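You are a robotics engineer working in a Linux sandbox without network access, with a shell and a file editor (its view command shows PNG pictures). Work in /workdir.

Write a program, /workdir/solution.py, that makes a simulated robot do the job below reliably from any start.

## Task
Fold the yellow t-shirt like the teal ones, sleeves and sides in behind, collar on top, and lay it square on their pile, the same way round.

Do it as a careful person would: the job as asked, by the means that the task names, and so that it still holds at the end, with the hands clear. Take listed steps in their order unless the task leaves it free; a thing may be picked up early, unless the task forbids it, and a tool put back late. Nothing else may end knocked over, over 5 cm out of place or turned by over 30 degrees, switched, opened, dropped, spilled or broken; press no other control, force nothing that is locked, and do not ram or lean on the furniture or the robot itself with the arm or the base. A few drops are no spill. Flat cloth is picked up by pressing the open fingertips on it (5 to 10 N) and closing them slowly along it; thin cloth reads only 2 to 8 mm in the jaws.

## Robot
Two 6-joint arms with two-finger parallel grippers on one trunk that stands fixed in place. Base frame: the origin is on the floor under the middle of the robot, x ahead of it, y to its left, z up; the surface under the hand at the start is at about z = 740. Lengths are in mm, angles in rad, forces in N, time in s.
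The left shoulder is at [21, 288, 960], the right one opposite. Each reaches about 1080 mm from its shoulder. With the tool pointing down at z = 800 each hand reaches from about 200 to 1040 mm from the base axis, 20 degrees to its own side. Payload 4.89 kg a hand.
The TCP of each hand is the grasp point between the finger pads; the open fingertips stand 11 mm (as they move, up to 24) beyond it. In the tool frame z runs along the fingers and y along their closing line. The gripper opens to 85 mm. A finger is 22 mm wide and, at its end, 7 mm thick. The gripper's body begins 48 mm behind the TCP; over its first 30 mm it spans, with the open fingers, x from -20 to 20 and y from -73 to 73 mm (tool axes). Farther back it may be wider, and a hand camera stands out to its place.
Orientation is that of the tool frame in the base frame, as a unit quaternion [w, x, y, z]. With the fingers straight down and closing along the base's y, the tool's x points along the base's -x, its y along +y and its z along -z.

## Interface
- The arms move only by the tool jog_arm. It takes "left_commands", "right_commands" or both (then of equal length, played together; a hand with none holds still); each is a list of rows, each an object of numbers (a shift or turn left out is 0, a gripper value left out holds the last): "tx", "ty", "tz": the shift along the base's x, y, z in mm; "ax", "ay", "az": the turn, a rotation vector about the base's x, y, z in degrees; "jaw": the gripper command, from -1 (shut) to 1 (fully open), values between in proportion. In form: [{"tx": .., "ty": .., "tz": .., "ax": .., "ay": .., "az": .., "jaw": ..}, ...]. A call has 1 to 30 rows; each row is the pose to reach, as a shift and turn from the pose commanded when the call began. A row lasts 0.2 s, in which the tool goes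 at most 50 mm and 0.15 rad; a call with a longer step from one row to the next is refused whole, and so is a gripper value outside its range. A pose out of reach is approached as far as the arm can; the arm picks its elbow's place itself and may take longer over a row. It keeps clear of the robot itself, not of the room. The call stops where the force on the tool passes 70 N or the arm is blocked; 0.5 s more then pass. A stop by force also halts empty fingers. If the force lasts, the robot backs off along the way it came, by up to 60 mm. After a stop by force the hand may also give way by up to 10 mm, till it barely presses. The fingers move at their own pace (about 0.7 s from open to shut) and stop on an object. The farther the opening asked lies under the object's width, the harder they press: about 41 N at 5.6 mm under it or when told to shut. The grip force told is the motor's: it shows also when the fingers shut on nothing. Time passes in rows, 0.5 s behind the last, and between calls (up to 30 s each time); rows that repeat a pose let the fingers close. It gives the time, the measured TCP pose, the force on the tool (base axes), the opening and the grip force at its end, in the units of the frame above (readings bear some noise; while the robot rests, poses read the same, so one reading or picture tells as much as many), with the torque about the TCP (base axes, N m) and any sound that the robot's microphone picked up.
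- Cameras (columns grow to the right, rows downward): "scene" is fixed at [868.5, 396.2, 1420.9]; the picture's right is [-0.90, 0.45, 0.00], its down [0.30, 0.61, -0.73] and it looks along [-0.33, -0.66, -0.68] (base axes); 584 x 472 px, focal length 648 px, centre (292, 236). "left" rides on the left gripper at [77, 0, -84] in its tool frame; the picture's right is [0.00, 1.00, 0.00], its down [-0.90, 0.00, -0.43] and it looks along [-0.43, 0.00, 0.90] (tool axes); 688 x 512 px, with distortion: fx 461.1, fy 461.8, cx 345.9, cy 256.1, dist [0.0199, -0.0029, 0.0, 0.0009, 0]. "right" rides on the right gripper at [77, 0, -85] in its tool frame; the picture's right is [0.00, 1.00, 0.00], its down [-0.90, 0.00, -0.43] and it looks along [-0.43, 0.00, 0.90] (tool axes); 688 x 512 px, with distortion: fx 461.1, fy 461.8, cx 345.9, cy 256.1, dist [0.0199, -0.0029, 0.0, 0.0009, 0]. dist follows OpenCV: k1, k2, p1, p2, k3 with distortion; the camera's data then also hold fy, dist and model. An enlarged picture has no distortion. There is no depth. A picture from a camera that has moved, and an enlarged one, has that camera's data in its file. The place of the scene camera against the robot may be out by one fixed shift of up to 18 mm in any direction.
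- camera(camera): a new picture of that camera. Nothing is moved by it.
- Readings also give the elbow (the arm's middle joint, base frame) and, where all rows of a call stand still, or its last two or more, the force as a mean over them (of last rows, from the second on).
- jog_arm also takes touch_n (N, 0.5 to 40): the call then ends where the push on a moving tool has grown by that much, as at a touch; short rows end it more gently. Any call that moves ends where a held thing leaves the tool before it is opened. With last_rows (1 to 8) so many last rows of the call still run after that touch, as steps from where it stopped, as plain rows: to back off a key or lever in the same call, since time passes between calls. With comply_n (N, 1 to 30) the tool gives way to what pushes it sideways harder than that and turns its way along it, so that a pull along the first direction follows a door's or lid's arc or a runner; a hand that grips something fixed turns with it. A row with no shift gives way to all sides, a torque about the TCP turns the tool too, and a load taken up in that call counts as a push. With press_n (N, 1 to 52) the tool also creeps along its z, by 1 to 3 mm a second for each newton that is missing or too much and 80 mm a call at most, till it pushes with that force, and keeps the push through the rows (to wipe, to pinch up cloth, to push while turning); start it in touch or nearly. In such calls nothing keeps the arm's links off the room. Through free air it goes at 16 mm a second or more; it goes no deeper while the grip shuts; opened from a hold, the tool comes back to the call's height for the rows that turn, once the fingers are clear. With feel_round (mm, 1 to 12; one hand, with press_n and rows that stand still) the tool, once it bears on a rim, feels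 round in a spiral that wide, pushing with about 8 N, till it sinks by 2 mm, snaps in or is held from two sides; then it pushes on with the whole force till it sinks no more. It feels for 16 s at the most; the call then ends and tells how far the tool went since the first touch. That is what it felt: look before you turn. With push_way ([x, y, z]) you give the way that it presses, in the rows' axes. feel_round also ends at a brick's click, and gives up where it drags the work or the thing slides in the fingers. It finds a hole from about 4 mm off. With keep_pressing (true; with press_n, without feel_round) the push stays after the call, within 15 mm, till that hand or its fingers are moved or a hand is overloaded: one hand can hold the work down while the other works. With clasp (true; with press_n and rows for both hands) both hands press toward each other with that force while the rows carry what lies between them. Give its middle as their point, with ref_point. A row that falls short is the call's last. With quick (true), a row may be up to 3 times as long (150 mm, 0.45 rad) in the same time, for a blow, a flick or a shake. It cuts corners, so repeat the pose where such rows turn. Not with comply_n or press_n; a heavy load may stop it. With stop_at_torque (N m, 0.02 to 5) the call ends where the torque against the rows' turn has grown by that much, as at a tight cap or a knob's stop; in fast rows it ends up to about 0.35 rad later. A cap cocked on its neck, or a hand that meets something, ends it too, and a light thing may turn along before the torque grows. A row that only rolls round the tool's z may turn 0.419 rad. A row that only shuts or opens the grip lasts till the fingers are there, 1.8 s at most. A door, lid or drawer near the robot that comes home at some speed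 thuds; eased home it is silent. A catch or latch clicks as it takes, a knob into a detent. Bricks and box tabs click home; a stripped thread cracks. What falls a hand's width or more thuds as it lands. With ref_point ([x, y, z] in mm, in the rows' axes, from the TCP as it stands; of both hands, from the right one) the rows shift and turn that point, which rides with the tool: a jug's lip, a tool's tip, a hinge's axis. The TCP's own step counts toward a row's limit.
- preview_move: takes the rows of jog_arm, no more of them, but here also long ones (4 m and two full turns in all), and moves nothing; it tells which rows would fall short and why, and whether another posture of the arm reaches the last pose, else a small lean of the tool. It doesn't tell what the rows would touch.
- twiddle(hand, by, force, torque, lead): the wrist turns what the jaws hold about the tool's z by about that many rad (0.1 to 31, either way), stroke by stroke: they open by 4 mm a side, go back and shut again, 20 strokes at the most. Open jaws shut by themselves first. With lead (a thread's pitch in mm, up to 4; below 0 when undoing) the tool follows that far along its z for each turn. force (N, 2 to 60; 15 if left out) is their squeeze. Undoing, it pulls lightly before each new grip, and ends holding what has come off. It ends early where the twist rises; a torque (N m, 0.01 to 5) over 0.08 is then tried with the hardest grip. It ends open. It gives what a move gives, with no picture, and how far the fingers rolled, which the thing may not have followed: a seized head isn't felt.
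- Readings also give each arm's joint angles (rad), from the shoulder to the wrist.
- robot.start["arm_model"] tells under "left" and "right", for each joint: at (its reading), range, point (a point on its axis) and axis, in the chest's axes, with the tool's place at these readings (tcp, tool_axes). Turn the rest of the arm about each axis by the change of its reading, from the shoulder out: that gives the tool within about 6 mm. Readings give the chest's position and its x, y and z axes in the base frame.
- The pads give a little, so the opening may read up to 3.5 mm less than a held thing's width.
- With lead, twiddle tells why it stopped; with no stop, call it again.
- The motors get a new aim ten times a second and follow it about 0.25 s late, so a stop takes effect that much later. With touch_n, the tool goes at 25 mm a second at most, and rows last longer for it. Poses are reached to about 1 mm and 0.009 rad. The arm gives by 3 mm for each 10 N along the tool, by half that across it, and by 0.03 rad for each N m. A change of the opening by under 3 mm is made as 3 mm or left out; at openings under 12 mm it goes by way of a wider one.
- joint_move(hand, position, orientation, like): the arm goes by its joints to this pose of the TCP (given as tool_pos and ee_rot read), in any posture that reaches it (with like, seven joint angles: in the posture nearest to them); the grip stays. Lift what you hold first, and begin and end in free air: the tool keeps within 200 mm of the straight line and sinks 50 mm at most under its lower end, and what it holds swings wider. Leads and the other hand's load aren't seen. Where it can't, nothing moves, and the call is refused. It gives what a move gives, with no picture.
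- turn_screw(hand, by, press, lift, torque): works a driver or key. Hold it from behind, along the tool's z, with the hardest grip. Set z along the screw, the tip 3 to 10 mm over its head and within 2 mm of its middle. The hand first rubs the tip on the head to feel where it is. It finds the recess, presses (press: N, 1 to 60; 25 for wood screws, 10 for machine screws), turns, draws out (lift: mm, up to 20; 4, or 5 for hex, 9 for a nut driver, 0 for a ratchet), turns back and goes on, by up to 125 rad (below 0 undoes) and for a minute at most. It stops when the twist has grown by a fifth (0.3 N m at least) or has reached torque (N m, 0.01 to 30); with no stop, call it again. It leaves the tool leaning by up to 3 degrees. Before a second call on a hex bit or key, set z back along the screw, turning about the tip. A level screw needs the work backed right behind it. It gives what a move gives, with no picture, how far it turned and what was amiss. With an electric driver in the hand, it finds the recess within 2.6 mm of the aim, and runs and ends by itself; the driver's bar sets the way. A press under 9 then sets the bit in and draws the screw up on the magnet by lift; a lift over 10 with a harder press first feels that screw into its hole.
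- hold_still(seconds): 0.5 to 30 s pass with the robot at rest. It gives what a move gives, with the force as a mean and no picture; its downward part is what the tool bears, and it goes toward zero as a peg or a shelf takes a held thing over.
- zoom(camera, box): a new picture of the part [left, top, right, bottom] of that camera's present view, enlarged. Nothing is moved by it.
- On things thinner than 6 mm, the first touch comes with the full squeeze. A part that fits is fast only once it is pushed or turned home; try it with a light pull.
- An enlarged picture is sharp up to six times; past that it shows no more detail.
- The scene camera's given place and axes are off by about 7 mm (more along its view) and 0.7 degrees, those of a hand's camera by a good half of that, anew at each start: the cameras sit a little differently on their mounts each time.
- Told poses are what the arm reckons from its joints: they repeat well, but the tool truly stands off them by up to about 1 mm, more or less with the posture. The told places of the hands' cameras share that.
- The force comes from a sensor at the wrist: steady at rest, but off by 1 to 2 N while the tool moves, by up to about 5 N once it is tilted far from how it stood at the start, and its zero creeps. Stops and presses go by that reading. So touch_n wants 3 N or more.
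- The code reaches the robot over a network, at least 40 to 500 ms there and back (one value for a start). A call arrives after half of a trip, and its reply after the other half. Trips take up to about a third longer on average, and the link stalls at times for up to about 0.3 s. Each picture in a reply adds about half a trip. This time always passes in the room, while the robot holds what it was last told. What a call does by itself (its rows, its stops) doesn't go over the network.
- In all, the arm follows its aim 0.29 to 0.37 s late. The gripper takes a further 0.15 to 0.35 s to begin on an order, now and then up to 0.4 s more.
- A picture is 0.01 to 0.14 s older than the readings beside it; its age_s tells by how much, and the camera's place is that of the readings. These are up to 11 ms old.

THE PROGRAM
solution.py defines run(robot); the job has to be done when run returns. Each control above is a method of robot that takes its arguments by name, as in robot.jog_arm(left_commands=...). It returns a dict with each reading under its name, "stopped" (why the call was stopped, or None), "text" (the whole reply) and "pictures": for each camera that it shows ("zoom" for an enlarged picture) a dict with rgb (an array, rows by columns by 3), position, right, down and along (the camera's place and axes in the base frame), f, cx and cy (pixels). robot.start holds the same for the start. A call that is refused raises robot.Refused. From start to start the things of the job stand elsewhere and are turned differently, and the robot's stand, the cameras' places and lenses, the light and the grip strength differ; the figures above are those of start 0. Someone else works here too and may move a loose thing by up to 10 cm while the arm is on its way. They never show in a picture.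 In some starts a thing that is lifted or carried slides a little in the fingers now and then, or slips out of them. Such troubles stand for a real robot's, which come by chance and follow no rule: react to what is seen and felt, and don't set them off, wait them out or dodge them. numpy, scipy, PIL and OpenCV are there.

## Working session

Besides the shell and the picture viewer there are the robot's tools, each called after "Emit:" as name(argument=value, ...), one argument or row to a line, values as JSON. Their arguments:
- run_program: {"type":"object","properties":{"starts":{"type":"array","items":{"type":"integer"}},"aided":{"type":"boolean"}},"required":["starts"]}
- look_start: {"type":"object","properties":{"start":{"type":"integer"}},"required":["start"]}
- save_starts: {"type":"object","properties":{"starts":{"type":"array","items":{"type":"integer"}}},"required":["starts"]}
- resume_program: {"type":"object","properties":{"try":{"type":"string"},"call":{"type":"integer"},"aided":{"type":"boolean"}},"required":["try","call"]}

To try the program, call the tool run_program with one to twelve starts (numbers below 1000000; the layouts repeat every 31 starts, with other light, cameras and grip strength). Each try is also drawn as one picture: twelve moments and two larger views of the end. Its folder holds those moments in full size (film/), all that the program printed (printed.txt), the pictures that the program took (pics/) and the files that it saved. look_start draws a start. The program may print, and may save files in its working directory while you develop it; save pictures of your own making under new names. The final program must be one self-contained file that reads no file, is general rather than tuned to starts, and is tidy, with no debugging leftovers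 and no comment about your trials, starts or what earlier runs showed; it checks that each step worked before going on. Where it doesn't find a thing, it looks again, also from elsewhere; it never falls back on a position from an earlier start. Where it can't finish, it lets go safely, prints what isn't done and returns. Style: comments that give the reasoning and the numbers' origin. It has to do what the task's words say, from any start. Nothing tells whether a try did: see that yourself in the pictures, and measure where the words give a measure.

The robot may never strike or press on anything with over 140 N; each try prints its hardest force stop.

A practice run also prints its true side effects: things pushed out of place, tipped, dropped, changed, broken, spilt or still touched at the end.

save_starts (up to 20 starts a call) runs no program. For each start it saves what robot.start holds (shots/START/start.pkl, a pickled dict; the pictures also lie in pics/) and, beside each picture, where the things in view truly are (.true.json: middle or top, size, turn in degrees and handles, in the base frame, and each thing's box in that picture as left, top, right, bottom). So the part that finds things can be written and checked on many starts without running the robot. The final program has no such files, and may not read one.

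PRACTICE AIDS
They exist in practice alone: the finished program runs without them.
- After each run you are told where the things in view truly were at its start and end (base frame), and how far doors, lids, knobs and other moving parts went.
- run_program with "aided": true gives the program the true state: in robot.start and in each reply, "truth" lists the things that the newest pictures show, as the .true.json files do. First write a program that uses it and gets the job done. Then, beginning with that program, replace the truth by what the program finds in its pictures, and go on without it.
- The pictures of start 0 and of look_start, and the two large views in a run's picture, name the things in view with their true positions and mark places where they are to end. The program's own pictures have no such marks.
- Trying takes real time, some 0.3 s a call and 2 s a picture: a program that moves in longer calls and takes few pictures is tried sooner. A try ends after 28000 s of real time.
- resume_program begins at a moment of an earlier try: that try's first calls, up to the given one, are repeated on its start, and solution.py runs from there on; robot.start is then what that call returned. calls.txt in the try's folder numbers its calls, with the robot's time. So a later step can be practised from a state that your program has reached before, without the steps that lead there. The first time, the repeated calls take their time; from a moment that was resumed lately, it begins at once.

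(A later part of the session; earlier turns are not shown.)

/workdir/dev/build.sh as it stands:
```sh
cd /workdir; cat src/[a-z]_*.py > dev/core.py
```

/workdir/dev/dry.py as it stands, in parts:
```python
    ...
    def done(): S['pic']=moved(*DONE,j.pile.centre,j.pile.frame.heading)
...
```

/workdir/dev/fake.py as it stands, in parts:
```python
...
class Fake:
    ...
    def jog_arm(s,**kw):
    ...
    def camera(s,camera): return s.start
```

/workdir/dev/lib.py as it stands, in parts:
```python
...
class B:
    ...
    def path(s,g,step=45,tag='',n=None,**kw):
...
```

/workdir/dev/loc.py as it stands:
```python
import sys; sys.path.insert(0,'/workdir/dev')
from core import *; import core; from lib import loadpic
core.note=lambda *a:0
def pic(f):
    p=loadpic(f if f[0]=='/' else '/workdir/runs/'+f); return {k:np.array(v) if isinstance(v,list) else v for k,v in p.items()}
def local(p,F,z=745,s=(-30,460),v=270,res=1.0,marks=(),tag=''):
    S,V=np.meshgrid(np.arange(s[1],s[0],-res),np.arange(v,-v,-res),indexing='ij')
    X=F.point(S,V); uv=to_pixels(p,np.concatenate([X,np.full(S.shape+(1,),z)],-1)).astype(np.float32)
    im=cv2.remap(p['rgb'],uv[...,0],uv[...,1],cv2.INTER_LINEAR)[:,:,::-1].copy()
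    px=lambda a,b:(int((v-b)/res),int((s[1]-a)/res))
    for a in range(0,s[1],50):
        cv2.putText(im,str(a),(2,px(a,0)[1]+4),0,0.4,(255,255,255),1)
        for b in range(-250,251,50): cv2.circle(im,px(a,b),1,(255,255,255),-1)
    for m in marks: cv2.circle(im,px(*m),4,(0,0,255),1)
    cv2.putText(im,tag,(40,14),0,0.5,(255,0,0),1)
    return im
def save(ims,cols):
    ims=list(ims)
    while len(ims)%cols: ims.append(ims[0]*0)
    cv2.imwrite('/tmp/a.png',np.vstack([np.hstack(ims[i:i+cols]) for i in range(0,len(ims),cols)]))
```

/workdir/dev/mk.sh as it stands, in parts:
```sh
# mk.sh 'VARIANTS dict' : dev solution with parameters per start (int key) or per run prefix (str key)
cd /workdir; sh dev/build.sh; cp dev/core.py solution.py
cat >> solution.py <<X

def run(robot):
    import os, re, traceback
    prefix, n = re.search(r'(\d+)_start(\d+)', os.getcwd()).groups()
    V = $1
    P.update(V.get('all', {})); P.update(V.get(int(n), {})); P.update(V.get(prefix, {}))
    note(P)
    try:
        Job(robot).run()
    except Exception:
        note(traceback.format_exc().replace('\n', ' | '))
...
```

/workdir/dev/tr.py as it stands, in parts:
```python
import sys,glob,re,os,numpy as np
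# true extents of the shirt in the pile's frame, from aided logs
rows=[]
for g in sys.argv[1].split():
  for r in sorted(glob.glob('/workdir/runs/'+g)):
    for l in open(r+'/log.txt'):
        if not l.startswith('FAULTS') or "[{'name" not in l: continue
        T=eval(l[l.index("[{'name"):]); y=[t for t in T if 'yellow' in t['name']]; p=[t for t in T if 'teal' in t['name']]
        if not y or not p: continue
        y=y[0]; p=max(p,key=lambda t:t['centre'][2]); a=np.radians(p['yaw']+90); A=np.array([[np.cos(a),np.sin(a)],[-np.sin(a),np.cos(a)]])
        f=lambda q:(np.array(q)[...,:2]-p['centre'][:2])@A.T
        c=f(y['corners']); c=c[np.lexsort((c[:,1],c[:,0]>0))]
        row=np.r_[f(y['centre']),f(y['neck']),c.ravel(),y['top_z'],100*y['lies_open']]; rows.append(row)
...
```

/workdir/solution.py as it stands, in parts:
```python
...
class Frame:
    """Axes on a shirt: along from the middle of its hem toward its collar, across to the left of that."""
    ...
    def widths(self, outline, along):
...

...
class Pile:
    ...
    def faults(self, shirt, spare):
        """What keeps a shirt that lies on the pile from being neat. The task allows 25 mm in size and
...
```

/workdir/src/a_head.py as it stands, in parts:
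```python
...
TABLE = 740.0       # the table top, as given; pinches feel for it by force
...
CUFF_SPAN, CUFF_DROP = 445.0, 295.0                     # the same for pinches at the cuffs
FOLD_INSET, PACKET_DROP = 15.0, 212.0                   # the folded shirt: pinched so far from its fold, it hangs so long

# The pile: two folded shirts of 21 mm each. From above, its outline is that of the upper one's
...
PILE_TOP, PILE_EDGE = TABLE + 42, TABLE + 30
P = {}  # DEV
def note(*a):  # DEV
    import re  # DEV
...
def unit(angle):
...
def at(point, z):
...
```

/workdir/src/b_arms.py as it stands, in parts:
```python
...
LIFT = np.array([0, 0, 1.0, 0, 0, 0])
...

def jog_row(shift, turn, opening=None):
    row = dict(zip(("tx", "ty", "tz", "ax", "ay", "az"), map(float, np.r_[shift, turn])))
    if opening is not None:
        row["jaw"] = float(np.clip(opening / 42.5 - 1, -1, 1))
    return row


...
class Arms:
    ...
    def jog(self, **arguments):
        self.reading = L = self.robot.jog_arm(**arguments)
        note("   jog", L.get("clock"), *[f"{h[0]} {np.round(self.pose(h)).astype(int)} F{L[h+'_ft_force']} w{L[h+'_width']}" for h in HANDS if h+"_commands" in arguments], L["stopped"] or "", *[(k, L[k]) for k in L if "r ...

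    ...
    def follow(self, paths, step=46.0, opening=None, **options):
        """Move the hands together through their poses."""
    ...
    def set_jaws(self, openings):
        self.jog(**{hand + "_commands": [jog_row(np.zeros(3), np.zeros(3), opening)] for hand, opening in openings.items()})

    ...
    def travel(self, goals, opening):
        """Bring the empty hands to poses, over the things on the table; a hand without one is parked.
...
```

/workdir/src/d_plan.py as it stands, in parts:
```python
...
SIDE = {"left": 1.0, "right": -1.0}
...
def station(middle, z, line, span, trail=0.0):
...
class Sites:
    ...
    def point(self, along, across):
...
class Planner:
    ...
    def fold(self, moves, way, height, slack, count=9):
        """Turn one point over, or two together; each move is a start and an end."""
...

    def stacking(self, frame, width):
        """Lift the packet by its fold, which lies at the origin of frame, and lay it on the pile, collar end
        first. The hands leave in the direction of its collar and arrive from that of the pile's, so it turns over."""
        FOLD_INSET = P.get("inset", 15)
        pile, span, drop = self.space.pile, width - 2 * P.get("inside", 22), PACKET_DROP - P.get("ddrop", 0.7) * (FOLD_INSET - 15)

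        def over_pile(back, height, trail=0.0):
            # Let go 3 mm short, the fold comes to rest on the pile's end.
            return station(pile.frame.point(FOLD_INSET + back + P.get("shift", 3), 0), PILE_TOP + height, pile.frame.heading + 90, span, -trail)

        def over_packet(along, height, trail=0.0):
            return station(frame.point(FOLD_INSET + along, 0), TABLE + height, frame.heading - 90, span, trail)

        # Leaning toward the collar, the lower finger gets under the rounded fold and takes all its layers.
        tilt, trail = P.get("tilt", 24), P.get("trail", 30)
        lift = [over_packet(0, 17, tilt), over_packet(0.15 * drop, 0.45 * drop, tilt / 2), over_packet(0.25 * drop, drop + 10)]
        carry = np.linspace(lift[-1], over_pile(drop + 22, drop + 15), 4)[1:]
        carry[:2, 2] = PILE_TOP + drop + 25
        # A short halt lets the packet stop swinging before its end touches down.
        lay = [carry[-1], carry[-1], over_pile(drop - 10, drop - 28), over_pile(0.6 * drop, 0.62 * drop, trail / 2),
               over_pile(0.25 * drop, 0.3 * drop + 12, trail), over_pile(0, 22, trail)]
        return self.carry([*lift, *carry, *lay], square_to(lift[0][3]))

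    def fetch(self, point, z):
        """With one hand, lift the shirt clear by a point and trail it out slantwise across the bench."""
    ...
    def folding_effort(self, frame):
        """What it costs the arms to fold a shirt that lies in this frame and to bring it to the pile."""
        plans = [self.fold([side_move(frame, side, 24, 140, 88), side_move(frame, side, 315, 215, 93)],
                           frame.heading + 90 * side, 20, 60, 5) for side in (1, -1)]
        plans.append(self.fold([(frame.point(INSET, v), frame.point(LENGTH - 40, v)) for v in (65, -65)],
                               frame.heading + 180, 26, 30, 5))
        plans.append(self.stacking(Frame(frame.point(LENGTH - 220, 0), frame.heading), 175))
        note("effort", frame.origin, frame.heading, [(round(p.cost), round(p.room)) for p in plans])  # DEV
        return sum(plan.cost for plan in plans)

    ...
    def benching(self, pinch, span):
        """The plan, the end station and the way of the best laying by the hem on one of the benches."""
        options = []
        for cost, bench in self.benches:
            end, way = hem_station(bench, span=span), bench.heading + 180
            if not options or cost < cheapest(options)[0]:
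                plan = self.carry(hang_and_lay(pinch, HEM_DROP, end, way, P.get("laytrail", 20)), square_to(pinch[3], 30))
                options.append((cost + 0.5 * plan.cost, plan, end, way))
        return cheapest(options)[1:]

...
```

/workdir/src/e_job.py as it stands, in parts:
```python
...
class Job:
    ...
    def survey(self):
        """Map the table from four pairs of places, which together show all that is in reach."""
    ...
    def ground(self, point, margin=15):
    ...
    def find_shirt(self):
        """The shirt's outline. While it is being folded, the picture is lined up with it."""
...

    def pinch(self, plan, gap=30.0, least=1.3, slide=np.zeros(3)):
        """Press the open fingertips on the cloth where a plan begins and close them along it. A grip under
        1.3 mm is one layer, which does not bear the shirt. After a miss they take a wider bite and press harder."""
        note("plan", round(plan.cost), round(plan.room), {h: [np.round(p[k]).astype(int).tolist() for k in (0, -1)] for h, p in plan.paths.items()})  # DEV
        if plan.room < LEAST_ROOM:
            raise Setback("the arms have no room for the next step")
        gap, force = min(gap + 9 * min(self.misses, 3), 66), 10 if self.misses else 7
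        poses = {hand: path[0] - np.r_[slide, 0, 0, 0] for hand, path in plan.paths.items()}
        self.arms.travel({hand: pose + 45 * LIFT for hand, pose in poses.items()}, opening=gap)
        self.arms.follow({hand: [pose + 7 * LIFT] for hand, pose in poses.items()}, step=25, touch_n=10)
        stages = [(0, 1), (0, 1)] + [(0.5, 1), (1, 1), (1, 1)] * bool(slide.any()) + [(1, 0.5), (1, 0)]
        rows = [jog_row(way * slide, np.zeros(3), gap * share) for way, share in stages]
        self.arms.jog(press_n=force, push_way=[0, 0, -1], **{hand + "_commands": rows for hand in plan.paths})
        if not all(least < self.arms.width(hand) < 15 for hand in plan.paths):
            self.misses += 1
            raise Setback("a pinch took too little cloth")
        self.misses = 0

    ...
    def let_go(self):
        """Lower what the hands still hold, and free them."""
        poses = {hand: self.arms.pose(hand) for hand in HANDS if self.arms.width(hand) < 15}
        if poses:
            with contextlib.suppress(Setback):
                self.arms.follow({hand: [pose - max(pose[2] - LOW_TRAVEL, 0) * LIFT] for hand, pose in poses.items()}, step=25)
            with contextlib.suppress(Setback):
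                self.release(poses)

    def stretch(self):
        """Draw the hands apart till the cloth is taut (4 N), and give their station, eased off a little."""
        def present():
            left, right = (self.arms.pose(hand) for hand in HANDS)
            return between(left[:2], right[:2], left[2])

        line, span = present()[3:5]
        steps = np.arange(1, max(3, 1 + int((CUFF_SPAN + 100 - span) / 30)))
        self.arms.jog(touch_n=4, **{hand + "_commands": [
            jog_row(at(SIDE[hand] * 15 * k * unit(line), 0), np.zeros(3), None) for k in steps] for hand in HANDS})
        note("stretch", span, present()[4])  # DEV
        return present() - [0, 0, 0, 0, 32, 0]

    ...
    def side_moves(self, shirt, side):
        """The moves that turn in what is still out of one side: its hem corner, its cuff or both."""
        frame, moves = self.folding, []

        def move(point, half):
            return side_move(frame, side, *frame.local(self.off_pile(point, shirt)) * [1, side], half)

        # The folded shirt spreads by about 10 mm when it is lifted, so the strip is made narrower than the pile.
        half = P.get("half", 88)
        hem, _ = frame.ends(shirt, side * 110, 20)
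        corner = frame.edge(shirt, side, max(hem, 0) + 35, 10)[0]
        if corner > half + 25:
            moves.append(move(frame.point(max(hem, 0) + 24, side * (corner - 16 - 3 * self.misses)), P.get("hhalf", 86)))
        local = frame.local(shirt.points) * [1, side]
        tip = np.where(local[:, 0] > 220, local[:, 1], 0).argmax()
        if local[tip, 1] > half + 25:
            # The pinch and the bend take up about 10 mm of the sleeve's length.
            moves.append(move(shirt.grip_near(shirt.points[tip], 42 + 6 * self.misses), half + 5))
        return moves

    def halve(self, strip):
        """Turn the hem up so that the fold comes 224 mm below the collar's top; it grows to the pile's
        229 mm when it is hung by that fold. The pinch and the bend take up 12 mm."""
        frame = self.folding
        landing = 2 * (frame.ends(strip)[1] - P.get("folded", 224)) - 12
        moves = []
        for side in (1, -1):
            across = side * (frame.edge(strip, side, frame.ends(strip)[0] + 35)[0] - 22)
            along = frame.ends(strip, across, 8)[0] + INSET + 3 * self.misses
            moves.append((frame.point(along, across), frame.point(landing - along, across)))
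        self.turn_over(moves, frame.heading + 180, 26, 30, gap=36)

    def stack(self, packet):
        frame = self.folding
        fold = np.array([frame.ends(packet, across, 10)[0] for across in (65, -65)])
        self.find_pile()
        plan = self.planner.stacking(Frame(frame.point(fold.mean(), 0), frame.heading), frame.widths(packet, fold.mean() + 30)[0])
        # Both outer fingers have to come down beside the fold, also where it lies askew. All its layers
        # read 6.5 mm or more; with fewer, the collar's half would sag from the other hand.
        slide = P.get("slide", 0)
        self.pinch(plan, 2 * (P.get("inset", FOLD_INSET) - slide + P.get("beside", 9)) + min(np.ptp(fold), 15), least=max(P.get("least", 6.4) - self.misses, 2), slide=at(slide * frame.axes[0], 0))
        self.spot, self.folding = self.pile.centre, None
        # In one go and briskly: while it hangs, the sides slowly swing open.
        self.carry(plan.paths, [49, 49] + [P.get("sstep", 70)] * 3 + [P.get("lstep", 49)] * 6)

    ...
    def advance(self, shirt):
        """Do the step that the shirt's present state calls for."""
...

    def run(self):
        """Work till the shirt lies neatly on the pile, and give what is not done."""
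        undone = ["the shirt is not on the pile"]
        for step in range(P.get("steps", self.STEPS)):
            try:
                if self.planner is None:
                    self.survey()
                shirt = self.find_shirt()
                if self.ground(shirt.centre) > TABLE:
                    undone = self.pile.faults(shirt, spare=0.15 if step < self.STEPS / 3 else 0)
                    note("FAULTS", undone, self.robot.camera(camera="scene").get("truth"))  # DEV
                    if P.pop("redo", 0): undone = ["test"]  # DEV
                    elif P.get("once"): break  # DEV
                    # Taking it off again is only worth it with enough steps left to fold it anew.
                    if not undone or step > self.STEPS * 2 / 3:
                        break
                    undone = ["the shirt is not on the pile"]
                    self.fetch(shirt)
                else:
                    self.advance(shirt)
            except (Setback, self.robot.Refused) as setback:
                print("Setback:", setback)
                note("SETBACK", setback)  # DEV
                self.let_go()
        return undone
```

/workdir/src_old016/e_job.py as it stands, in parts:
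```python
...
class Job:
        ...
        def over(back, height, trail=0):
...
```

```bash
cd /workdir && cp -r src src_old027 && python - <<'E'
import re
def sub(p,pairs):
    s=open(p).read()
    for a,b in pairs:
        assert s.count(a)==1,(p,a,s.count(a))
        s=s.replace(a,b)
    open(p,'w').write(s)
sub('src/a_head.py',[
('''FOLD_INSET, PACKET_DROP = 15.0, 212.0                   # the folded shirt: pinched so far from its fold, it hangs so long
''','''FOLD_INSET, PACKET_DROP = 13.0, 213.0                   # the same for the folded shirt, pinched at its fold
''')])
sub('src/d_plan.py',[
('''    def stacking(self, frame, width):
        """Lift the packet by its fold, which lies at the origin of frame, and lay it on the pile, collar end
        first. The hands leave in the direction of its collar and arrive from that of the pile's, so it turns over."""
        FOLD_INSET = P.get("inset", 15)
        pile, span, drop = self.space.pile, width - 2 * P.get("inside", 22), PACKET_DROP - P.get("ddrop", 0.7) * (FOLD_INSET - 15)
''','''    def stacking(self, frame, width, slide):
        """Lift the packet by its fold, which lies at the origin of frame, and lay it on the pile, collar end
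        first. The hands leave in the direction of its collar and arrive from that of the pile's, so it turns over.
        They pinch 22 mm in from its sides, where all its layers are, after sliding toward the collar."""
        pile, span, drop = self.space.pile, width - 2 * 22, PACKET_DROP - 0.7 * slide
'''),
('''            # Let go 3 mm short, the fold comes to rest on the pile's end.
            return station(pile.frame.point(FOLD_INSET + back + P.get("shift", 3), 0), PILE_TOP + height, pile.frame.heading + 90, span, -trail)
''','''            # Let go 9 mm short, the fold comes to rest on the pile's end.
            middle = pile.frame.point(FOLD_INSET + slide + 9 + back, 0)
            return station(middle, PILE_TOP + height, pile.frame.heading + 90, span, -trail)
'''),
('''        tilt, trail = P.get("tilt", 24), P.get("trail", 30)
''','''        tilt, trail = 26, 30
'''),
('''        lift = [over_packet(0, 17, tilt), over_packet(0.15 * drop, 0.45 * drop, tilt / 2), over_packet(0.25 * drop, drop + 10)]
''','''        lift = [over_packet(0, 17, tilt), over_packet(slide + 0.15 * drop, 0.45 * drop, tilt / 2),
                over_packet(slide + 0.25 * drop, drop + 10)]
'''),
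('''frame.heading), 175))''','''frame.heading), 175, 0))'''),
('''P.get("laytrail", 20)''','''20'''),
])
sub('src/e_job.py',[
('''    def pinch(self, plan, gap=30.0, least=1.3, slide=np.zeros(3)):
        """Press the open fingertips on the cloth where a plan begins and close them along it. A grip under
        1.3 mm is one layer, which does not bear the shirt. After a miss they take a wider bite and press harder."""
''','''    def pinch(self, plan, gap=30.0, least=1.3, slide=None):
        """Press the open fingertips on the cloth where a plan begins, slide them along the table if asked, and
        close them. A grip under 1.3 mm is one layer, which does not bear the shirt. After a miss they press
        harder and, from above, take a wider bite."""
'''),
('''        gap, force = min(gap + 9 * min(self.misses, 3), 66), 10 if self.misses else 7
        poses = {hand: path[0] - np.r_[slide, 0, 0, 0] for hand, path in plan.paths.items()}
        self.arms.travel({hand: pose + 45 * LIFT for hand, pose in poses.items()}, opening=gap)
        self.arms.follow({hand: [pose + 7 * LIFT] for hand, pose in poses.items()}, step=25, touch_n=10)
        stages = [(0, 1), (0, 1)] + [(0.5, 1), (1, 1), (1, 1)] * bool(slide.any()) + [(1, 0.5), (1, 0)]
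        rows = [jog_row(way * slide, np.zeros(3), gap * share) for way, share in stages]
        self.arms.jog(press_n=force, push_way=[0, 0, -1], **{hand + "_commands": rows for hand in plan.paths})
''','''        if slide is None:
            gap, shifts = gap + 9 * min(self.misses, 3), np.zeros((2, 3))
        else:
            shifts = np.outer([0, 0, 0.5, 1, 1], at(slide, 0))
        self.arms.travel({hand: path[0] + 45 * LIFT for hand, path in plan.paths.items()}, opening=gap)
        self.arms.follow({hand: [path[0] + 7 * LIFT] for hand, path in plan.paths.items()}, step=25, touch_n=10)
        rows = [jog_row(shift, opening=gap) for shift in shifts] + [jog_row(shifts[-1], opening=rest) for rest in (gap / 2, 0)]
        self.arms.jog(press_n=10 if self.misses else 7, push_way=[0, 0, -1], **{hand + "_commands": rows for hand in plan.paths})
'''),
('''jog_row(at(SIDE[hand] * 15 * k * unit(line), 0), np.zeros(3), None)''','''jog_row(at(SIDE[hand] * 15 * k * unit(line), 0))'''),
('''P.get("half", 88)''','88'),('''P.get("hhalf", 86)''','half - 2'),('''P.get("folded", 224)''','228'),
('''fold comes 224 mm below the collar's top; it grows to the pile's
        229 mm when it is hung by that fold. The pinch and the bend take up 12 mm."""''','''fold comes 228 mm below the collar's top, the length of the
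        teal shirts. The pinch and the bend take up 12 mm."""'''),
('''        plan = self.planner.stacking(Frame(frame.point(fold.mean(), 0), frame.heading), frame.widths(packet, fold.mean() + 30)[0])
        # Both outer fingers have to come down beside the fold, also where it lies askew. All its layers
        # read 6.5 mm or more; with fewer, the collar's half would sag from the other hand.
        slide = P.get("slide", 0)
        self.pinch(plan, 2 * (P.get("inset", FOLD_INSET) - slide + P.get("beside", 9)) + min(np.ptp(fold), 15), least=max(P.get("least", 6.4) - self.misses, 2), slide=at(slide * frame.axes[0], 0))
''','''        # The innermost layers turn 10 mm inside the fold's rim, so the fingers slide in that much deeper; more after a miss.
        slide = 11 + 5 * min(self.misses, 2)
        plan = self.planner.stacking(Frame(frame.point(fold.mean(), 0), frame.heading), frame.widths(packet, fold.mean() + 30)[0], slide)
        # Both lower fingers have to come down 9 mm beside the fold, also where it lies askew. Its eight
        # layers read 6.5 mm or more; with fewer, the sides would swing open.
        self.pinch(plan, 2 * (FOLD_INSET + 9) + min(np.ptp(fold), 15), max(6.4 - self.misses, 2), slide * frame.axes[0])
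'''),
('''[49, 49] + [P.get("sstep", 70)] * 3 + [P.get("lstep", 49)] * 6''','''[49] * 2 + [70] * 3 + [49] * 6'''),
])
sub('src/b_arms.py',[
('def jog_row(shift, turn, opening=None):','def jog_row(shift=(0, 0, 0), turn=(0, 0, 0), opening=None):'),
('[jog_row(np.zeros(3), np.zeros(3), opening)]','[jog_row(opening=opening)]'),
('''        self.reading = L = self.robot.jog_arm(**arguments)
''','''        self.reading = self.robot.jog_arm(**arguments)
        L = self.reading  # DEV
'''),
])
s=open('src/e_job.py').read()
i=s.index('    def run(self):')
s=s[:i]+'''    def run(self):
        """Work till the shirt lies neatly on the pile, and give what is not done."""
        for left in range(self.STEPS, -1, -1):
            undone = ["the shirt is not on the pile"]
            if self.STEPS - left >= P.get("steps", 99): break  # DEV
            try:
                if self.planner is None:
                    self.survey()
                shirt = self.find_shirt()
                if self.ground(shirt.centre) > TABLE:
                    undone = self.pile.faults(shirt, spare=0.15 if left > self.STEPS * 2 / 3 else 0)
                    note("FAULTS", undone, self.robot.camera(camera="scene").get("truth"))  # DEV
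                    if P.pop("redo", 0): undone = ["test"]  # DEV
                    elif P.get("once"): break  # DEV
                    # Taking it off again is only worth it with enough steps left to fold it anew.
                    if not undone or left < self.STEPS / 3:
                        break
                    print("Folding it anew:", "; ".join(undone))
                    self.fetch(shirt)
                elif left:
                    self.advance(shirt)
            except (Setback, self.robot.Refused) as setback:
                print("Setback:", setback)
                note("SETBACK", setback)  # DEV
                self.let_go()
            except ValueError:
                print("Setback: the shirt's outline cannot be measured")
                import traceback; note(traceback.format_exc().replace("\\n", " | "))  # DEV
                self.folding, self.misses = None, self.misses + 1
                self.let_go()
        return undone
'''
s=s.replace('''            with contextlib.suppress(Setback):
''','''            with contextlib.suppress(Setback, self.robot.Refused):
''')
open('src/e_job.py','w').write(s)
E
cat > src/f_run.py <<'E'


def run(robot):
    job = Job(robot)
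    undone = job.run()
    with contextlib.suppress(Setback, robot.Refused):
        job.arms.travel({}, opening=85)
    print("Not done: " + "; ".join(undone) if undone else "The shirt lies folded on the pile.")
E
cat > dev/final.sh <<'E'
# the tidy file: the sources without the development lines
cd /workdir; cat src/[a-z]_*.py | grep -v '# DEV$' | python -c "
import sys,re
s=sys.stdin.read(); s=re.sub(r'\n{4,}','\n\n\n',s); s=re.sub(r'\n+(# -{20,})',r'\n\n\n\1',s); open('solution.py','w').write(s.rstrip()+'\n')"
grep -n 'P\.\(get\|pop\)\|note(\|DEV' solution.py; python -c "import solution"; wc -l solution.py
E
sed -i 's/        Job(robot).run()/        real_run(robot)/; s/^def run(robot):/real_run = run\ndef run(robot):/' dev/mk.sh; cat dev/mk.sh; sh dev/final.sh; cat dev/dry.py | head -50; cat dev/fake.py | head -90
```

```text
# mk.sh 'VARIANTS dict' : dev solution with parameters per start (int key) or per run prefix (str key)
cd /workdir; sh dev/build.sh; cp dev/core.py solution.py
cat >> solution.py <<X


real_run = run
def run(robot):
    import os, re, traceback
    prefix, n = re.search(r'(\d+)_start(\d+)', os.getcwd()).groups()
    V = $1
    P.update(V.get('all', {})); P.update(V.get(int(n), {})); P.update(V.get(prefix, {}))
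    note(P)
    try:
        real_run(robot)
    except Exception:
        note(traceback.format_exc().replace('\n', ' | '))
X
1294 solution.py
import sys,os,time,glob,re; sys.path.insert(0,'/workdir/dev')
import core; from core import *; from data import D; from fake import Fake; from lib import loadpic
def pic(f):
    p=loadpic('/workdir/runs/'+f); return {k:np.array(v) if isinstance(v,list) else v for k,v in p.items()}
def moved(p,o,h,o2,h2):
    R=Rotation.from_rotvec([0,0,h2-h],degrees=True); q=dict(p)
    q['position']=R.apply(p['position']-at(o,0))+at(o2,0)
    for k in ('right','down','along'): q[k]=R.apply(p[k])
    return q
LAID=(pic('006_start62/pics/013_right.png'),[744,-259],182)
ST=[(pic(f'016_start11/pics/{k}_right.png'),[767.17,-171.61],179.75) for k in ('059','077','097','114')]
DONE=(pic(sorted(glob.glob('/workdir/runs/019_start11/pics/*t.png'))[-1][14:]),[481.57,185.42],-20.16)
def dry(n,par={},verbose=False):
    core.P.clear(); core.P.update(par); rng=np.random.default_rng(n+par.get('seed',0)*100); out=[]
    def note(*a):
        t=re.sub(r"np.float\d+|array|(?<=\.\d)\d+","",' '.join(map(str,a)).replace('\n',''))
        if verbose or a[0] in ('SETBACK','swap','FETCH'): print('   ',t[:260])
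        if a[0]=='plan': out.append(f'{a[1]}/{a[2]}')
        if a[0]=='way' and a[2]<3: out.append(f'(w{a[1]}:{a[2]})')
        if a[0]=='benches': out.append(str([x[0] for x in a[1:]]))
    core.note=note
    d=D(n); f=Fake(n); j=Job(f); f.space=j.space; S=dict(pic=d['heap'],q=list(d['survey']),k=0)
    def shot(c):
        if S['q']: return View(S['q'].pop(0))
        return View(d['pile'] if S.get('pile') else S['pic'])
    j.shot=shot; TableMap.outdated=lambda s,v:False
    fp=j.find_pile
    def find_pile(): S['pile']=1; fp(); S['pile']=0
    j.find_pile=find_pile
    def wrapm(name,after):
        m=getattr(j,name)
        def g(*a,**k): r=m(*a,**k); after(); return r
        setattr(j,name,g)
    def laid():
        if j.line is None: S['pic']=moved(*LAID,j.planner.benches[0][1].point(100,0),90); return
        way=bearing(j.line[:2]-j.spot); S['pic']=moved(*LAID,j.line[:2]-305*unit(way)+rng.normal(0,14,2),way+rng.normal(0,4))
    def flat():
        B=[b for _,b in j.planner.benches if norm(j.spot-b.point(212,0))<5]
        if not B: S['pic']=moved(*LAID,j.spot+212*unit(S['way']),S['way']+180); return
        S['F']=B[0].origin+rng.normal(0,8,2),B[0].heading+rng.normal(0,2); out.append(f'{B[0].origin} {B[0].heading}'); S['pic']=moved(*ST[0],*S['F']); S['k']=0
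    ps=Planner.swap
    def plan_swap(*a): r=ps(*a); S['way']=r[2]; return r
    Planner.swap=plan_swap
    def fold(): S['k']+=1; S['pic']=moved(*ST[S['k']],*S['F'])
    def done(): S['pic']=moved(*DONE,j.pile.centre,j.pile.frame.heading)
    wrapm('open_by_ends',laid); wrapm('spread',flat); wrapm('turn_over',fold); wrapm('stack',done)
    def stretch():
        s=between(*(j.arms.pose(h)[:2] for h in HANDS),j.arms.pose('left')[2]); s[4]=rng.uniform(465,520)
        j.arms.follow({h:[np.r_[hand_point(s,h),j.arms.pose(h)[2:]]] for h in HANDS}); s[4]-=32; return s
    j.stretch=stretch; core.P.setdefault('steps',8)
"kinematic stand-in for the robot: checks row limits and room, no cloth"
import sys,pickle; sys.path.insert(0,'/workdir/dev')
import core; from core import *
class Fake:
    class Refused(Exception): pass
    def __init__(s,n):
        s.start=pickle.load(open(f'/workdir/shots/{n}/start.pkl','rb')); s.st=dict(s.start); s.worst=99; s.t=0; s.space=Space(); s.a=Arms(s,s.space); s.a.reading=s.st
    def jog_arm(s,**kw):
        B={h:s.a.measured(h) for h in HANDS}; n=len(kw.get('left_commands') or kw['right_commands']); assert n<=30; s.t+=0.2*n+0.7
        for i in range(n):
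            for h in HANDS:
                if h+'_commands' not in kw: continue
                r=kw[h+'_commands'][i]; p=B[h][0]+[r.get(k,0) for k in ('tx','ty','tz')]; R=Rotation.from_rotvec([r.get(k,0) for k in ('ax','ay','az')],degrees=True)*B[h][1]
                p0,R0=s.a.measured(h); q=3 if kw.get('quick') else 1; assert norm(p-p0)<=50*q and (R*R0.inv()).magnitude()<=0.15*q,(norm(p-p0),(R*R0.inv()).magnitude())
                s.st[h+'_tool_pos']=p; s.st[h+'_ee_rot']=np.roll(R.as_quat(),1)
                s.st[h+'_joint angles']=[0,0,0,0,0,0,-INWARD[h]*np.radians(s.a.pose(h)[3])]
                if 'jaw' in r: s.st[h+'_width']=max(7,(r['jaw']+1)*42.5)
            rm=s.space.pair(*(s.a.pose(h)[None] for h in HANDS))[0,0]; s.worst=min(s.worst,rm)
            if rm<-5:
                import traceback
                print('   LOW',round(rm),[f.name for f in traceback.extract_stack()[-6:-2]],i,n,[(np.round(s.a.pose(h)).astype(int).tolist(),round(arm_shape(h,s.a.pose(h)[None])[2][0])) for h in HANDS])
        return dict(s.st)
    def preview_move(s,**kw):
        assert len(kw['left_commands'])<=30
        return dict(text='every row is in reach')
    def camera(s,camera): return s.start
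```

```bash
cd /workdir && cat > src/f_run.py <<'E'


def run(robot):
    undone = Job(robot).run()
    print("Not done: " + "; ".join(undone) if undone else "The shirt lies folded on the pile.")
E
sh dev/build.sh; cd /tmp; (OMP_NUM_THREADS=1 python /workdir/dev/dry.py "[0,2,5,7,11,14,23]" "{}" > /tmp/d1.txt 2>&1 &) ; OMP_NUM_THREADS=1 python /workdir/dev/dry.py "[26,28,17,20,9,30,4]" "{}" > /tmp/d2.txt 2>&1; sleep 15; cut -c1-250 /tmp/d1.txt /tmp/d2.txt
```

```text
0 worst 2 robot s 147 cpu 48 [] [38, 40, 60, 90] 82/14 22/10 [ 820. -140.] 180.0 19/9 (w12:2) 0/17 11/19 30/41
2 worst 0 robot s 150 cpu 66 [] [66, 71, 79, 82] 53/8 5/14 [720.  40.] 230.0 0/17 11/24 16/18 31/16
5 worst -3 robot s 153 cpu 72 [] [149, 164, 166, 189] 94/14 230/9 [720.  40.] 260.0 8/13 11/20 122/20 36/15
7 worst 8 robot s 144 cpu 77 [] [31, 37, 38, 46] 51/10 32/12 [ 780. -180.] 170.0 0/24 0/24 5/12 45/15
11 worst 7 robot s 147 cpu 68 [] [51, 54, 68, 80] 66/11 23/14 [ 780. -180.] 180.0 25/18 0/24 29/20 10/21
14 worst 1 robot s 142 cpu 72 [] [40, 55, 55, 71] 72/11 38/14 [ 780. -220.] 170.0 0/24 0/24 32/11 29/22
23 worst 7 robot s 144 cpu 72 [] [96, 97, 100, 101] 51/10 54/19 [ 760. -300.] 160.0 2/14 0/24 117/16 24/20
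26 worst -4 robot s 160 cpu 45 [] [452, 539, 604, 1104] 134/-2 102/17 [860. 120.] 240.0 108/20 38/15 147/12 46/9
28 worst -2 robot s 154 cpu 73 [] [246, 262, 265, 267] 51/10 25/17 [ 740. -240.] 190.0 97/14 29/12 72/16 0/41
17 worst 7 robot s 148 cpu 72 [] [39, 43, 43, 58] 68/22 3/24 [ 780. -160.] 180.0 19/16 0/24 28/27 27/24
20 worst 7 robot s 142 cpu 71 [] [40, 44, 51, 53] 37/17 18/21 [ 780. -220.] 170.0 0/24 0/24 24/12 30/34
9 worst 11 robot s 151 cpu 71 [] [67, 78, 90, 93] 66/11 47/13 [ 800. -240.] 170.0 16/13 0/24 57/15 0/22
30 worst 8 robot s 140 cpu 70 [] [29, 35, 35, 37] 62/19 13/12 [ 780. -180.] 170.0 0/24 0/24 0/24 45/26
4 worst 8 robot s 145 cpu 72 [] [38, 39, 43, 44] 64/14 8/15 [ 720. -220.] 160.0 0/24 0/24 0/27 48/12
```

```bash
cd /workdir && sh dev/mk.sh "{'all':dict(steps=12,once=1)}" && python -c "import solution"
```

```text
(no output)
```

Emit:
run_program(
  starts=[372,373,375,377,378,380,381,382,384,386,387,395],
  aided=true,
)

```text
start 372: the program ran to its end; ended at 258 s after 94 calls; force stops 0; side effects: none; picture: runs/028_start372/film.png
truly, at the start (base frame, mm): yellow t-shirt middle [828.0, -100.0, 772.0], its own corners (two of the hem, then the upper outer ends) [[907.0, -106.0, 741.0], [834.0, -104.0, 741.0], [792.0, 5.0, 741.0], [871.0, -184.0, 741.0]], the middle of its top edge [748.0, -66.0, 745.0], 21% lying open; folded teal t-shirt middle [634.0, 206.0, 771.0], turned -97.0 degrees; folded teal t-shirt middle [640.0, 200.0, 750.0], turned -99.0 degrees
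truly, at the end (base frame, mm): yellow t-shirt middle [616.0, 217.0, 797.0], its own corners (two of the hem, then the upper outer ends) [[696.0, 235.0, 794.0], [713.0, 181.0, 795.0], [631.0, 248.0, 811.0], [608.0, 222.0, 792.0]], the middle of its top edge [728.0, 205.0, 785.0], 25% lying open; folded teal t-shirt middle [633.0, 206.0, 771.0], turned -97.0 degrees
The shirt lies folded on the pile.

start 373: the program ran to its end; ended at 273 s after 95 calls; force stops 0; side effects: none; picture: runs/028_start373/film.png
truly, at the start (base frame, mm): yellow t-shirt middle [687.0, -144.0, 772.0], its own corners (two of the hem, then the upper outer ends) [[765.0, -130.0, 741.0], [694.0, -146.0, 741.0], [627.0, -51.0, 741.0], [750.0, -214.0, 741.0]], the middle of its top edge [601.0, -131.0, 745.0], 20% lying open; folded teal t-shirt middle [458.0, 144.0, 771.0], turned -74.0 degrees; folded teal t-shirt middle [465.0, 150.0, 750.0], turned -75.0 degrees
truly, at the end (base frame, mm): yellow t-shirt middle [454.0, 148.0, 796.0], its own corners (two of the hem, then the upper outer ends) [[520.0, 227.0, 789.0], [525.0, 142.0, 800.0], [486.0, 181.0, 790.0], [482.0, 120.0, 800.0]], the middle of its top edge [570.0, 179.0, 783.0], 29% lying open; folded teal t-shirt middle [458.0, 144.0, 771.0], turned -74.0 degrees; folded teal t-shirt middle [465.0, 150.0, 750.0], turned -75.0 degrees
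The shirt lies folded on the pile.

start 375: the program ran to its end; ended at 272 s after 95 calls; force stops 0; side effects: none; picture: runs/028_start375/film.png
truly, at the start (base frame, mm): yellow t-shirt middle [767.0, -94.0, 772.0], its own corners (two of the hem, then the upper outer ends) [[846.0, -89.0, 741.0], [774.0, -98.0, 741.0], [717.0, 4.0, 741.0], [823.0, -171.0, 741.0]], the middle of its top edge [683.0, -73.0, 745.0], 20% lying open; folded teal t-shirt middle [532.0, 175.0, 771.0], turned -88.0 degrees; folded teal t-shirt middle [541.0, 177.0, 750.0], turned -89.0 degrees
truly, at the end (base frame, mm): yellow t-shirt middle [516.0, 179.0, 797.0], its own corners (two of the hem, then the upper outer ends) [[608.0, 220.0, 784.0], [611.0, 150.0, 793.0], [525.0, 221.0, 809.0], [538.0, 140.0, 806.0]], the middle of its top edge [632.0, 187.0, 783.0], 26% lying open; folded teal t-shirt middle [532.0, 175.0, 771.0], turned -88.0 degrees; folded teal t-shirt middle [541.0, 177.0, 750.0], turned -89.0 degrees
The shirt lies folded on the pile.

start 377: the program ran to its end; ended at 295 s after 100 calls; force stops 0; side effects: none; picture: runs/028_start377/film.png
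truly, at the start (base frame, mm): yellow t-shirt middle [772.0, -112.0, 772.0], its own corners (two of the hem, then the upper outer ends) [[849.0, -92.0, 741.0], [779.0, -115.0, 741.0], [704.0, -26.0, 741.0], [841.0, -177.0, 741.0]], the middle of its top edge [685.0, -107.0, 745.0], 21% lying open; folded teal t-shirt middle [399.0, 3.0, 771.0], turned -87.0 degrees; folded teal t-shirt middle [408.0, 6.0, 750.0], turned -88.0 degrees
truly, at the end (base frame, mm): yellow t-shirt middle [396.0, 6.0, 797.0], its own corners (two of the hem, then the upper outer ends) [[482.0, 65.0, 783.0], [470.0, -21.0, 791.0], [418.0, 36.0, 810.0], [412.0, -7.0, 796.0]], the middle of its top edge [519.0, 2.0, 776.0], 29% lying open; folded teal t-shirt middle [399.0, 3.0, 771.0], turned -87.0 degrees; folded teal t-shirt middle [408.0, 6.0, 750.0], turned -88.0 degrees
The shirt lies folded on the pile.

start 378: the program ran to its end; ended at 273 s after 92 calls; force stops 0; side effects: none; picture: runs/028_start378/film.png
truly, at the start (base frame, mm): yellow t-shirt middle [713.0, 274.0, 772.0], its own corners (two of the hem, then the upper outer ends) [[792.0, 265.0, 741.0], [719.0, 270.0, 741.0], [682.0, 380.0, 741.0], [754.0, 189.0, 741.0]], the middle of its top edge [635.0, 311.0, 745.0], 21% lying open; folded teal t-shirt middle [397.0, 519.0, 771.0], turned -76.0 degrees
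truly, at the end (base frame, mm): yellow t-shirt middle [378.0, 516.0, 795.0], its own corners (two of the hem, then the upper outer ends) [[454.0, 584.0, 786.0], [490.0, 500.0, 783.0], [388.0, 561.0, 801.0], [430.0, 492.0, 794.0]], the middle of its top edge [498.0, 530.0, 783.0], 27% lying open; folded teal t-shirt middle [397.0, 519.0, 771.0], turned -76.0 degrees
The shirt lies folded on the pile.

start 380: the program ran to its end; ended at 275 s after 99 calls; force stops 0; side effects: none; picture: runs/028_start380/film.png
truly, at the start (base frame, mm): yellow t-shirt middle [676.0, -106.0, 772.0], its own corners (two of the hem, then the upper outer ends) [[750.0, -78.0, 741.0], [683.0, -107.0, 741.0], [600.0, -26.0, 741.0], [751.0, -163.0, 741.0]], the middle of its top edge [589.0, -109.0, 745.0], 20% lying open; folded teal t-shirt middle [429.0, 145.0, 771.0], turned -123.0 degrees; folded teal t-shirt middle [433.0, 146.0, 750.0], turned -124.0 degrees
truly, at the end (base frame, mm): yellow t-shirt middle [413.0, 157.0, 795.0], its own corners (two of the hem, then the upper outer ends) [[525.0, 154.0, 791.0], [485.0, 75.0, 795.0], [429.0, 182.0, 794.0], [429.0, 115.0, 797.0]], the middle of its top edge [504.0, 86.0, 785.0], 27% lying open; folded teal t-shirt middle [429.0, 145.0, 771.0], turned -123.0 degrees
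The shirt lies folded on the pile.

start 381: the program ran to its end; ended at 279 s after 95 calls; force stops 0; side effects: none; picture: runs/028_start381/film.png
truly, at the start (base frame, mm): yellow t-shirt middle [761.0, -54.0, 772.0], its own corners (two of the hem, then the upper outer ends) [[840.0, -67.0, 741.0], [767.0, -59.0, 741.0], [733.0, 52.0, 741.0], [799.0, -141.0, 741.0]], the middle of its top edge [684.0, -15.0, 745.0], 21% lying open; folded teal t-shirt middle [482.0, 176.0, 771.0], turned -63.0 degrees; folded teal t-shirt middle [487.0, 175.0, 750.0], turned -64.0 degrees
truly, at the end (base frame, mm): yellow t-shirt middle [473.0, 180.0, 797.0], its own corners (two of the hem, then the upper outer ends) [[545.0, 272.0, 786.0], [554.0, 186.0, 791.0], [467.0, 230.0, 812.0], [521.0, 159.0, 799.0]], the middle of its top edge [565.0, 240.0, 783.0], 26% lying open; folded teal t-shirt middle [482.0, 176.0, 771.0], turned -63.0 degrees; folded teal t-shirt middle [487.0, 175.0, 750.0], turned -64.0 degrees
The shirt lies folded on the pile.

start 382: the program ran to its end; ended at 300 s after 114 calls; force stops 0; side effects: none; picture: runs/028_start382/film.png
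truly, at the start (base frame, mm): yellow t-shirt middle [734.0, 59.0, 772.0], its own corners (two of the hem, then the upper outer ends) [[813.0, 66.0, 741.0], [741.0, 55.0, 741.0], [681.0, 155.0, 741.0], [792.0, -16.0, 741.0]], the middle of its top edge [650.0, 78.0, 745.0], 20% lying open; folded teal t-shirt middle [368.0, 184.0, 771.0], turned -66.0 degrees
truly, at the end (base frame, mm): yellow t-shirt middle [346.0, 170.0, 796.0], its own corners (two of the hem, then the upper outer ends) [[431.0, 237.0, 794.0], [455.0, 181.0, 794.0], [355.0, 206.0, 795.0], [358.0, 136.0, 796.0]], the middle of its top edge [454.0, 210.0, 790.0], 26% lying open; folded teal t-shirt middle [368.0, 184.0, 771.0], turned -66.0 degrees
The shirt lies folded on the pile.

start 384: the program ran to its end; ended at 280 s after 96 calls; force stops 0; side effects: none; picture: runs/028_start384/film.png
truly, at the start (base frame, mm): yellow t-shirt middle [634.0, -207.0, 772.0], its own corners (two of the hem, then the upper outer ends) [[711.0, -224.0, 741.0], [639.0, -212.0, 741.0], [613.0, -99.0, 741.0], [666.0, -296.0, 741.0]], the middle of its top edge [559.0, -163.0, 745.0], 21% lying open; folded teal t-shirt middle [410.0, -3.0, 771.0], turned -63.0 degrees; folded teal t-shirt middle [415.0, -3.0, 750.0], turned -65.0 degrees
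truly, at the end (base frame, mm): yellow t-shirt middle [402.0, -3.0, 798.0], its own corners (two of the hem, then the upper outer ends) [[459.0, 77.0, 784.0], [506.0, 6.0, 793.0], [407.0, 32.0, 804.0], [400.0, 12.0, 798.0]], the middle of its top edge [512.0, 35.0, 783.0], 27% lying open; folded teal t-shirt middle [410.0, -3.0, 771.0], turned -63.0 degrees; folded teal t-shirt middle [415.0, -3.0, 750.0], turned -65.0 degrees
The shirt lies folded on the pile.

start 386: the program ran to its end; ended at 261 s after 98 calls; force stops 0; side effects: none; picture: runs/028_start386/film.png
truly, at the start (base frame, mm): yellow t-shirt middle [804.0, -56.0, 772.0], its own corners (two of the hem, then the upper outer ends) [[882.0, -46.0, 741.0], [811.0, -59.0, 741.0], [748.0, 40.0, 741.0], [863.0, -129.0, 741.0]], the middle of its top edge [719.0, -38.0, 745.0], 20% lying open; folded teal t-shirt middle [507.0, 213.0, 771.0], turned -67.0 degrees; folded teal t-shirt middle [512.0, 215.0, 750.0], turned -68.0 degrees
truly, at the end (base frame, mm): yellow t-shirt middle [503.0, 200.0, 795.0], its own corners (two of the hem, then the upper outer ends) [[559.0, 269.0, 792.0], [600.0, 179.0, 794.0], [519.0, 239.0, 792.0], [560.0, 209.0, 789.0]], the middle of its top edge [626.0, 224.0, 783.0], 29% lying open; folded teal t-shirt middle [507.0, 213.0, 771.0], turned -67.0 degrees; folded teal t-shirt middle [512.0, 215.0, 750.0], turned -68.0 degrees
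Not done: its collar is not in the middle

start 387: the program ran to its end; ended at 262 s after 95 calls; force stops 0; side effects: none; picture: runs/028_start387/film.png
truly, at the start (base frame, mm): yellow t-shirt middle [782.0, 288.0, 772.0], its own corners (two of the hem, then the upper outer ends) [[862.0, 287.0, 741.0], [789.0, 284.0, 741.0], [740.0, 390.0, 741.0], [831.0, 207.0, 741.0]], the middle of its top edge [700.0, 317.0, 745.0], 21% lying open; folded teal t-shirt middle [515.0, 460.0, 771.0], turned -80.0 degrees; folded teal t-shirt middle [523.0, 467.0, 750.0], turned -81.0 degrees
truly, at the end (base frame, mm): yellow t-shirt middle [513.0, 460.0, 797.0], its own corners (two of the hem, then the upper outer ends) [[592.0, 519.0, 785.0], [594.0, 448.0, 783.0], [525.0, 502.0, 800.0], [556.0, 425.0, 803.0]], the middle of its top edge [635.0, 472.0, 781.0], 27% lying open; folded teal t-shirt middle [515.0, 460.0, 771.0], turned -80.0 degrees; folded teal t-shirt middle [523.0, 467.0, 750.0], turned -81.0 degrees
The shirt lies folded on the pile.

start 395: the program ran to its end; ended at 292 s after 93 calls; force stops 0; side effects: none; picture: runs/028_start395/film.png
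truly, at the start (base frame, mm): yellow t-shirt middle [619.0, -80.0, 772.0], its own corners (two of the hem, then the upper outer ends) [[692.0, -49.0, 741.0], [627.0, -81.0, 741.0], [540.0, -3.0, 741.0], [697.0, -134.0, 741.0]], the middle of its top edge [533.0, -86.0, 745.0], 20% lying open; folded teal t-shirt middle [412.0, 134.0, 771.0], turned -97.0 degrees
truly, at the end (base frame, mm): yellow t-shirt middle [395.0, 135.0, 796.0], its own corners (two of the hem, then the upper outer ends) [[483.0, 151.0, 792.0], [474.0, 94.0, 783.0], [428.0, 170.0, 795.0], [408.0, 108.0, 798.0]], the middle of its top edge [515.0, 110.0, 783.0], 27% lying open
The shirt lies folded on the pile.
```

```bash
cd /workdir; python dev/sum.py "028*"; python dev/tr.py "028*"; python dev/grip.py "028*" | cut -c1-140; python dev/res2.py "028*" 6
```

```text
28 372 O 505 S^ 
      flat -9..404 one 91,86/149 strip -23..401 85,86/89,91 pack fold@220 len 208 w181 => -8..220 len 228 w 181-181 mid 4,10 col 12.0 []
28 373 O 515 S^ 
      flat -8..430 one 83,84/148 strip -19..422 77,80/86,87 pack fold@229 len 219 w174 => 2..237 len 235 w 170-190 mid 2,8 col 4.0 []
28 375 O 514 S^ 
      flat -11..407 one 88,87/151 strip -23..400 82,84/92,93 pack fold@221 len 211 w177 => -6..225 len 231 w 172-189 mid 2,8 col 8.0 []
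28 377 O 510 S^ 
      flat -7..402 one 98,96/141 strip -39..379 80,85/96,93 pack fold@224 len 228 w178 => 2..234 len 232 w 180-191 mid 6,2 col -8.0 []
28 378 O 512 S^ 
      flat -9..410 one 94,89/151 strip -9..407 88,84/83,83 pack fold@225 len 215 w176 => -12..219 len 231 w 166-182 mid -1,2 col -12.0 []
28 380 O 456 S^ 
      flat -10..430 one 84,77/152 strip -15..427 79,76/100,103 pack fold@229 len 214 w184 => -11..217 len 228 w 174-193 mid -5,6 col -8.0 []
28 381 O 520 S^ 
      flat -18..428 one 90,93/157 strip -24..423 83,88/82,90 pack fold@229 len 220 w178 => 2..225 len 223 w 172-183 mid 1,14 col 24.0 []
28 382 O 530 SLIP O 497 S^ 
      flat -18..404 one 85,84/152 strip -43..397 78,84/87,88 pack fold@217 len 218 w172 => -12..212 len 224 w 175-178 mid 0,-4 col -4.0 []
28 384 O 472 S^ 
      flat -3..410 one 84,86/149 strip -19..402 83,86/88,85 pack fold@223 len 212 w179 => 4..223 len 219 w 174-187 mid 0,2 col -10.0 []
28 386 O 483 S^ 
      flat -10..429 one 85,81/146 strip -25..418 78,81/90,90 pack fold@232 len 220 w187 => -3..238 len 241 w 181-195 mid -10,-11 col -38.0 [collar is not in the middle]
28 387 O 513 S^ 
      flat -6..404 one 81,81/151 strip -33..393 76,79/94,96 pack fold@226 len 219 w171 => 5..241 len 236 w 173-183 mid -0,3 col -8.0 []
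28 395 O 509 S^ 
      flat -4..408 one 76,82/147 strip -23..399 69,79/92,95 pack fold@226 len 217 w175 => -9..226 len 235 w 176-191 mid -1,-4 col -8.0 []
28 372 mid  -18    9 neck   94   11 | fold R -103  -88 L -107   91 | top R   93  -65 L   84   89 | z 822 open 25
28 373 mid   -3    5 neck  117    3 | fold R  -99  -80 L -103   79 | top R  119  -65 L  109   83 | z 818 open 29
28 375 mid  -16    5 neck  100    9 | fold R -104  -83 L -108   87 | top R   96  -68 L   82   97 | z 817 open 26
28 377 mid   -3    3 neck  120   -7 | fold R  -99  -81 L  -94   85 | top R  108  -84 L  117   80 | z 820 open 29
28 378 mid  -19    2 neck  101  -14 | fold R -110  -82 L -112   84 | top R  111  -67 L   87   84 | z 816 open 27
28 380 mid  -20    1 neck   95   -9 | fold R -105  -97 L -113   79 | top R  114  -61 L   61  105 | z 816 open 27
28 381 mid   -6    8 neck  103   19 | fold R  -95  -83 L -103   84 | top R  110  -57 L   87  108 | z 819 open 26
28 382 mid  -26   -4 neck   89  -11 | fold R -116  -90 L -115   80 | top R   94  -59 L   81   77 | z 821 open 26
28 384 mid   -7    4 neck  108  -12 | fold R -101  -86 L  -97   87 | top R  117  -65 L   85   85 | z 825 open 27
28 386 mid   -9  -10 neck  114  -36 | fold R -104  -93 L -102   76 | top R  116  -93 L   92   81 | z 818 open 29
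28 387 mid   -2    0 neck  120   -9 | fold R  -96  -87 L  -94   83 | top R  131  -62 L  104   88 | z 821 open 27
28 395 mid  -17   -1 neck  105  -11 | fold R -101  -87 L -114   81 | top R   92  -87 L   86   87 | z 821 open 27
mean   mid  -12    2 neck  106   -6 | fold R -103  -86 L -105   83 | top R  108  -70 L   90   89 | z 820 open 27
28/372 r edge [-10. -15.] side [23. 22.] z [764.0, 764.0] [749.0, 746.0] lean [26, 26] w [9.1, 8.3] [8.3, 7.3] col 12.0
28/373 r edge [-14. -12.] side [20. 23.] z [764.0, 764.0] [748.0, 748.0] lean [26, 26] w [7.3, 7.3] [6.7, 6.4] col 4.0
28/375 r edge [-14. -11.] side [22. 23.] z [764.0, 764.0] [747.0, 747.0] lean [26, 26] w [8.3, 9.0] [7.7, 8.0] col 8.0
28/377 r edge [-10. -16.] side [22. 22.] z [764.0, 764.0] [750.0, 748.0] lean [26, 26] w [7.2, 7.2] [6.7, 6.7] col -8.0
28/378 r edge [-11. -15.] side [22. 22.] z [764.0, 764.0] [747.0, 749.0] lean [26, 26] w [7.6, 6.5] [6.8, 6.1] col -12.0
28/380 r edge [-11. -15.] side [22. 22.] z [764.0, 763.0] [745.0, 750.0] lean [26, 26] w [7.9, 7.2] [6.5, 6.8] col -8.0
28/381 r edge [-13. -14.] side [22. 23.] z [764.0, 764.0] [746.0, 746.0] lean [26, 26] w [8.1, 7.3] [6.8, 6.5] col 24.0
28/382 r edge [-12. -14.] side [22. 22.] z [764.0, 764.0] [749.0, 747.0] lean [26, 26] w [7.6, 9.2] [6.4, 8.8] col -4.0
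28/384 r edge [-11. -15.] side [22. 21.] z [764.0, 763.0] [748.0, 749.0] lean [26, 26] w [8.4, 7.9] [7.2, 7.2] col -10.0
28/386 r edge [-13. -12.] side [23. 21.] z [764.0, 763.0] [749.0, 749.0] lean [26, 26] w [7.1, 8.4] [6.5, 7.1] col -38.0
28/387 r edge [-12. -14.] side [22. 22.] z [765.0, 764.0] [749.0, 750.0] lean [26, 26] w [7.5, 7.5] [6.7, 6.7] col -8.0
28/395 r edge [-11. -15.] side [22. 22.] z [764.0, 764.0] [746.0, 748.0] lean [26, 26] w [7.7, 8.0] [6.8, 7.1] col -8.0
```

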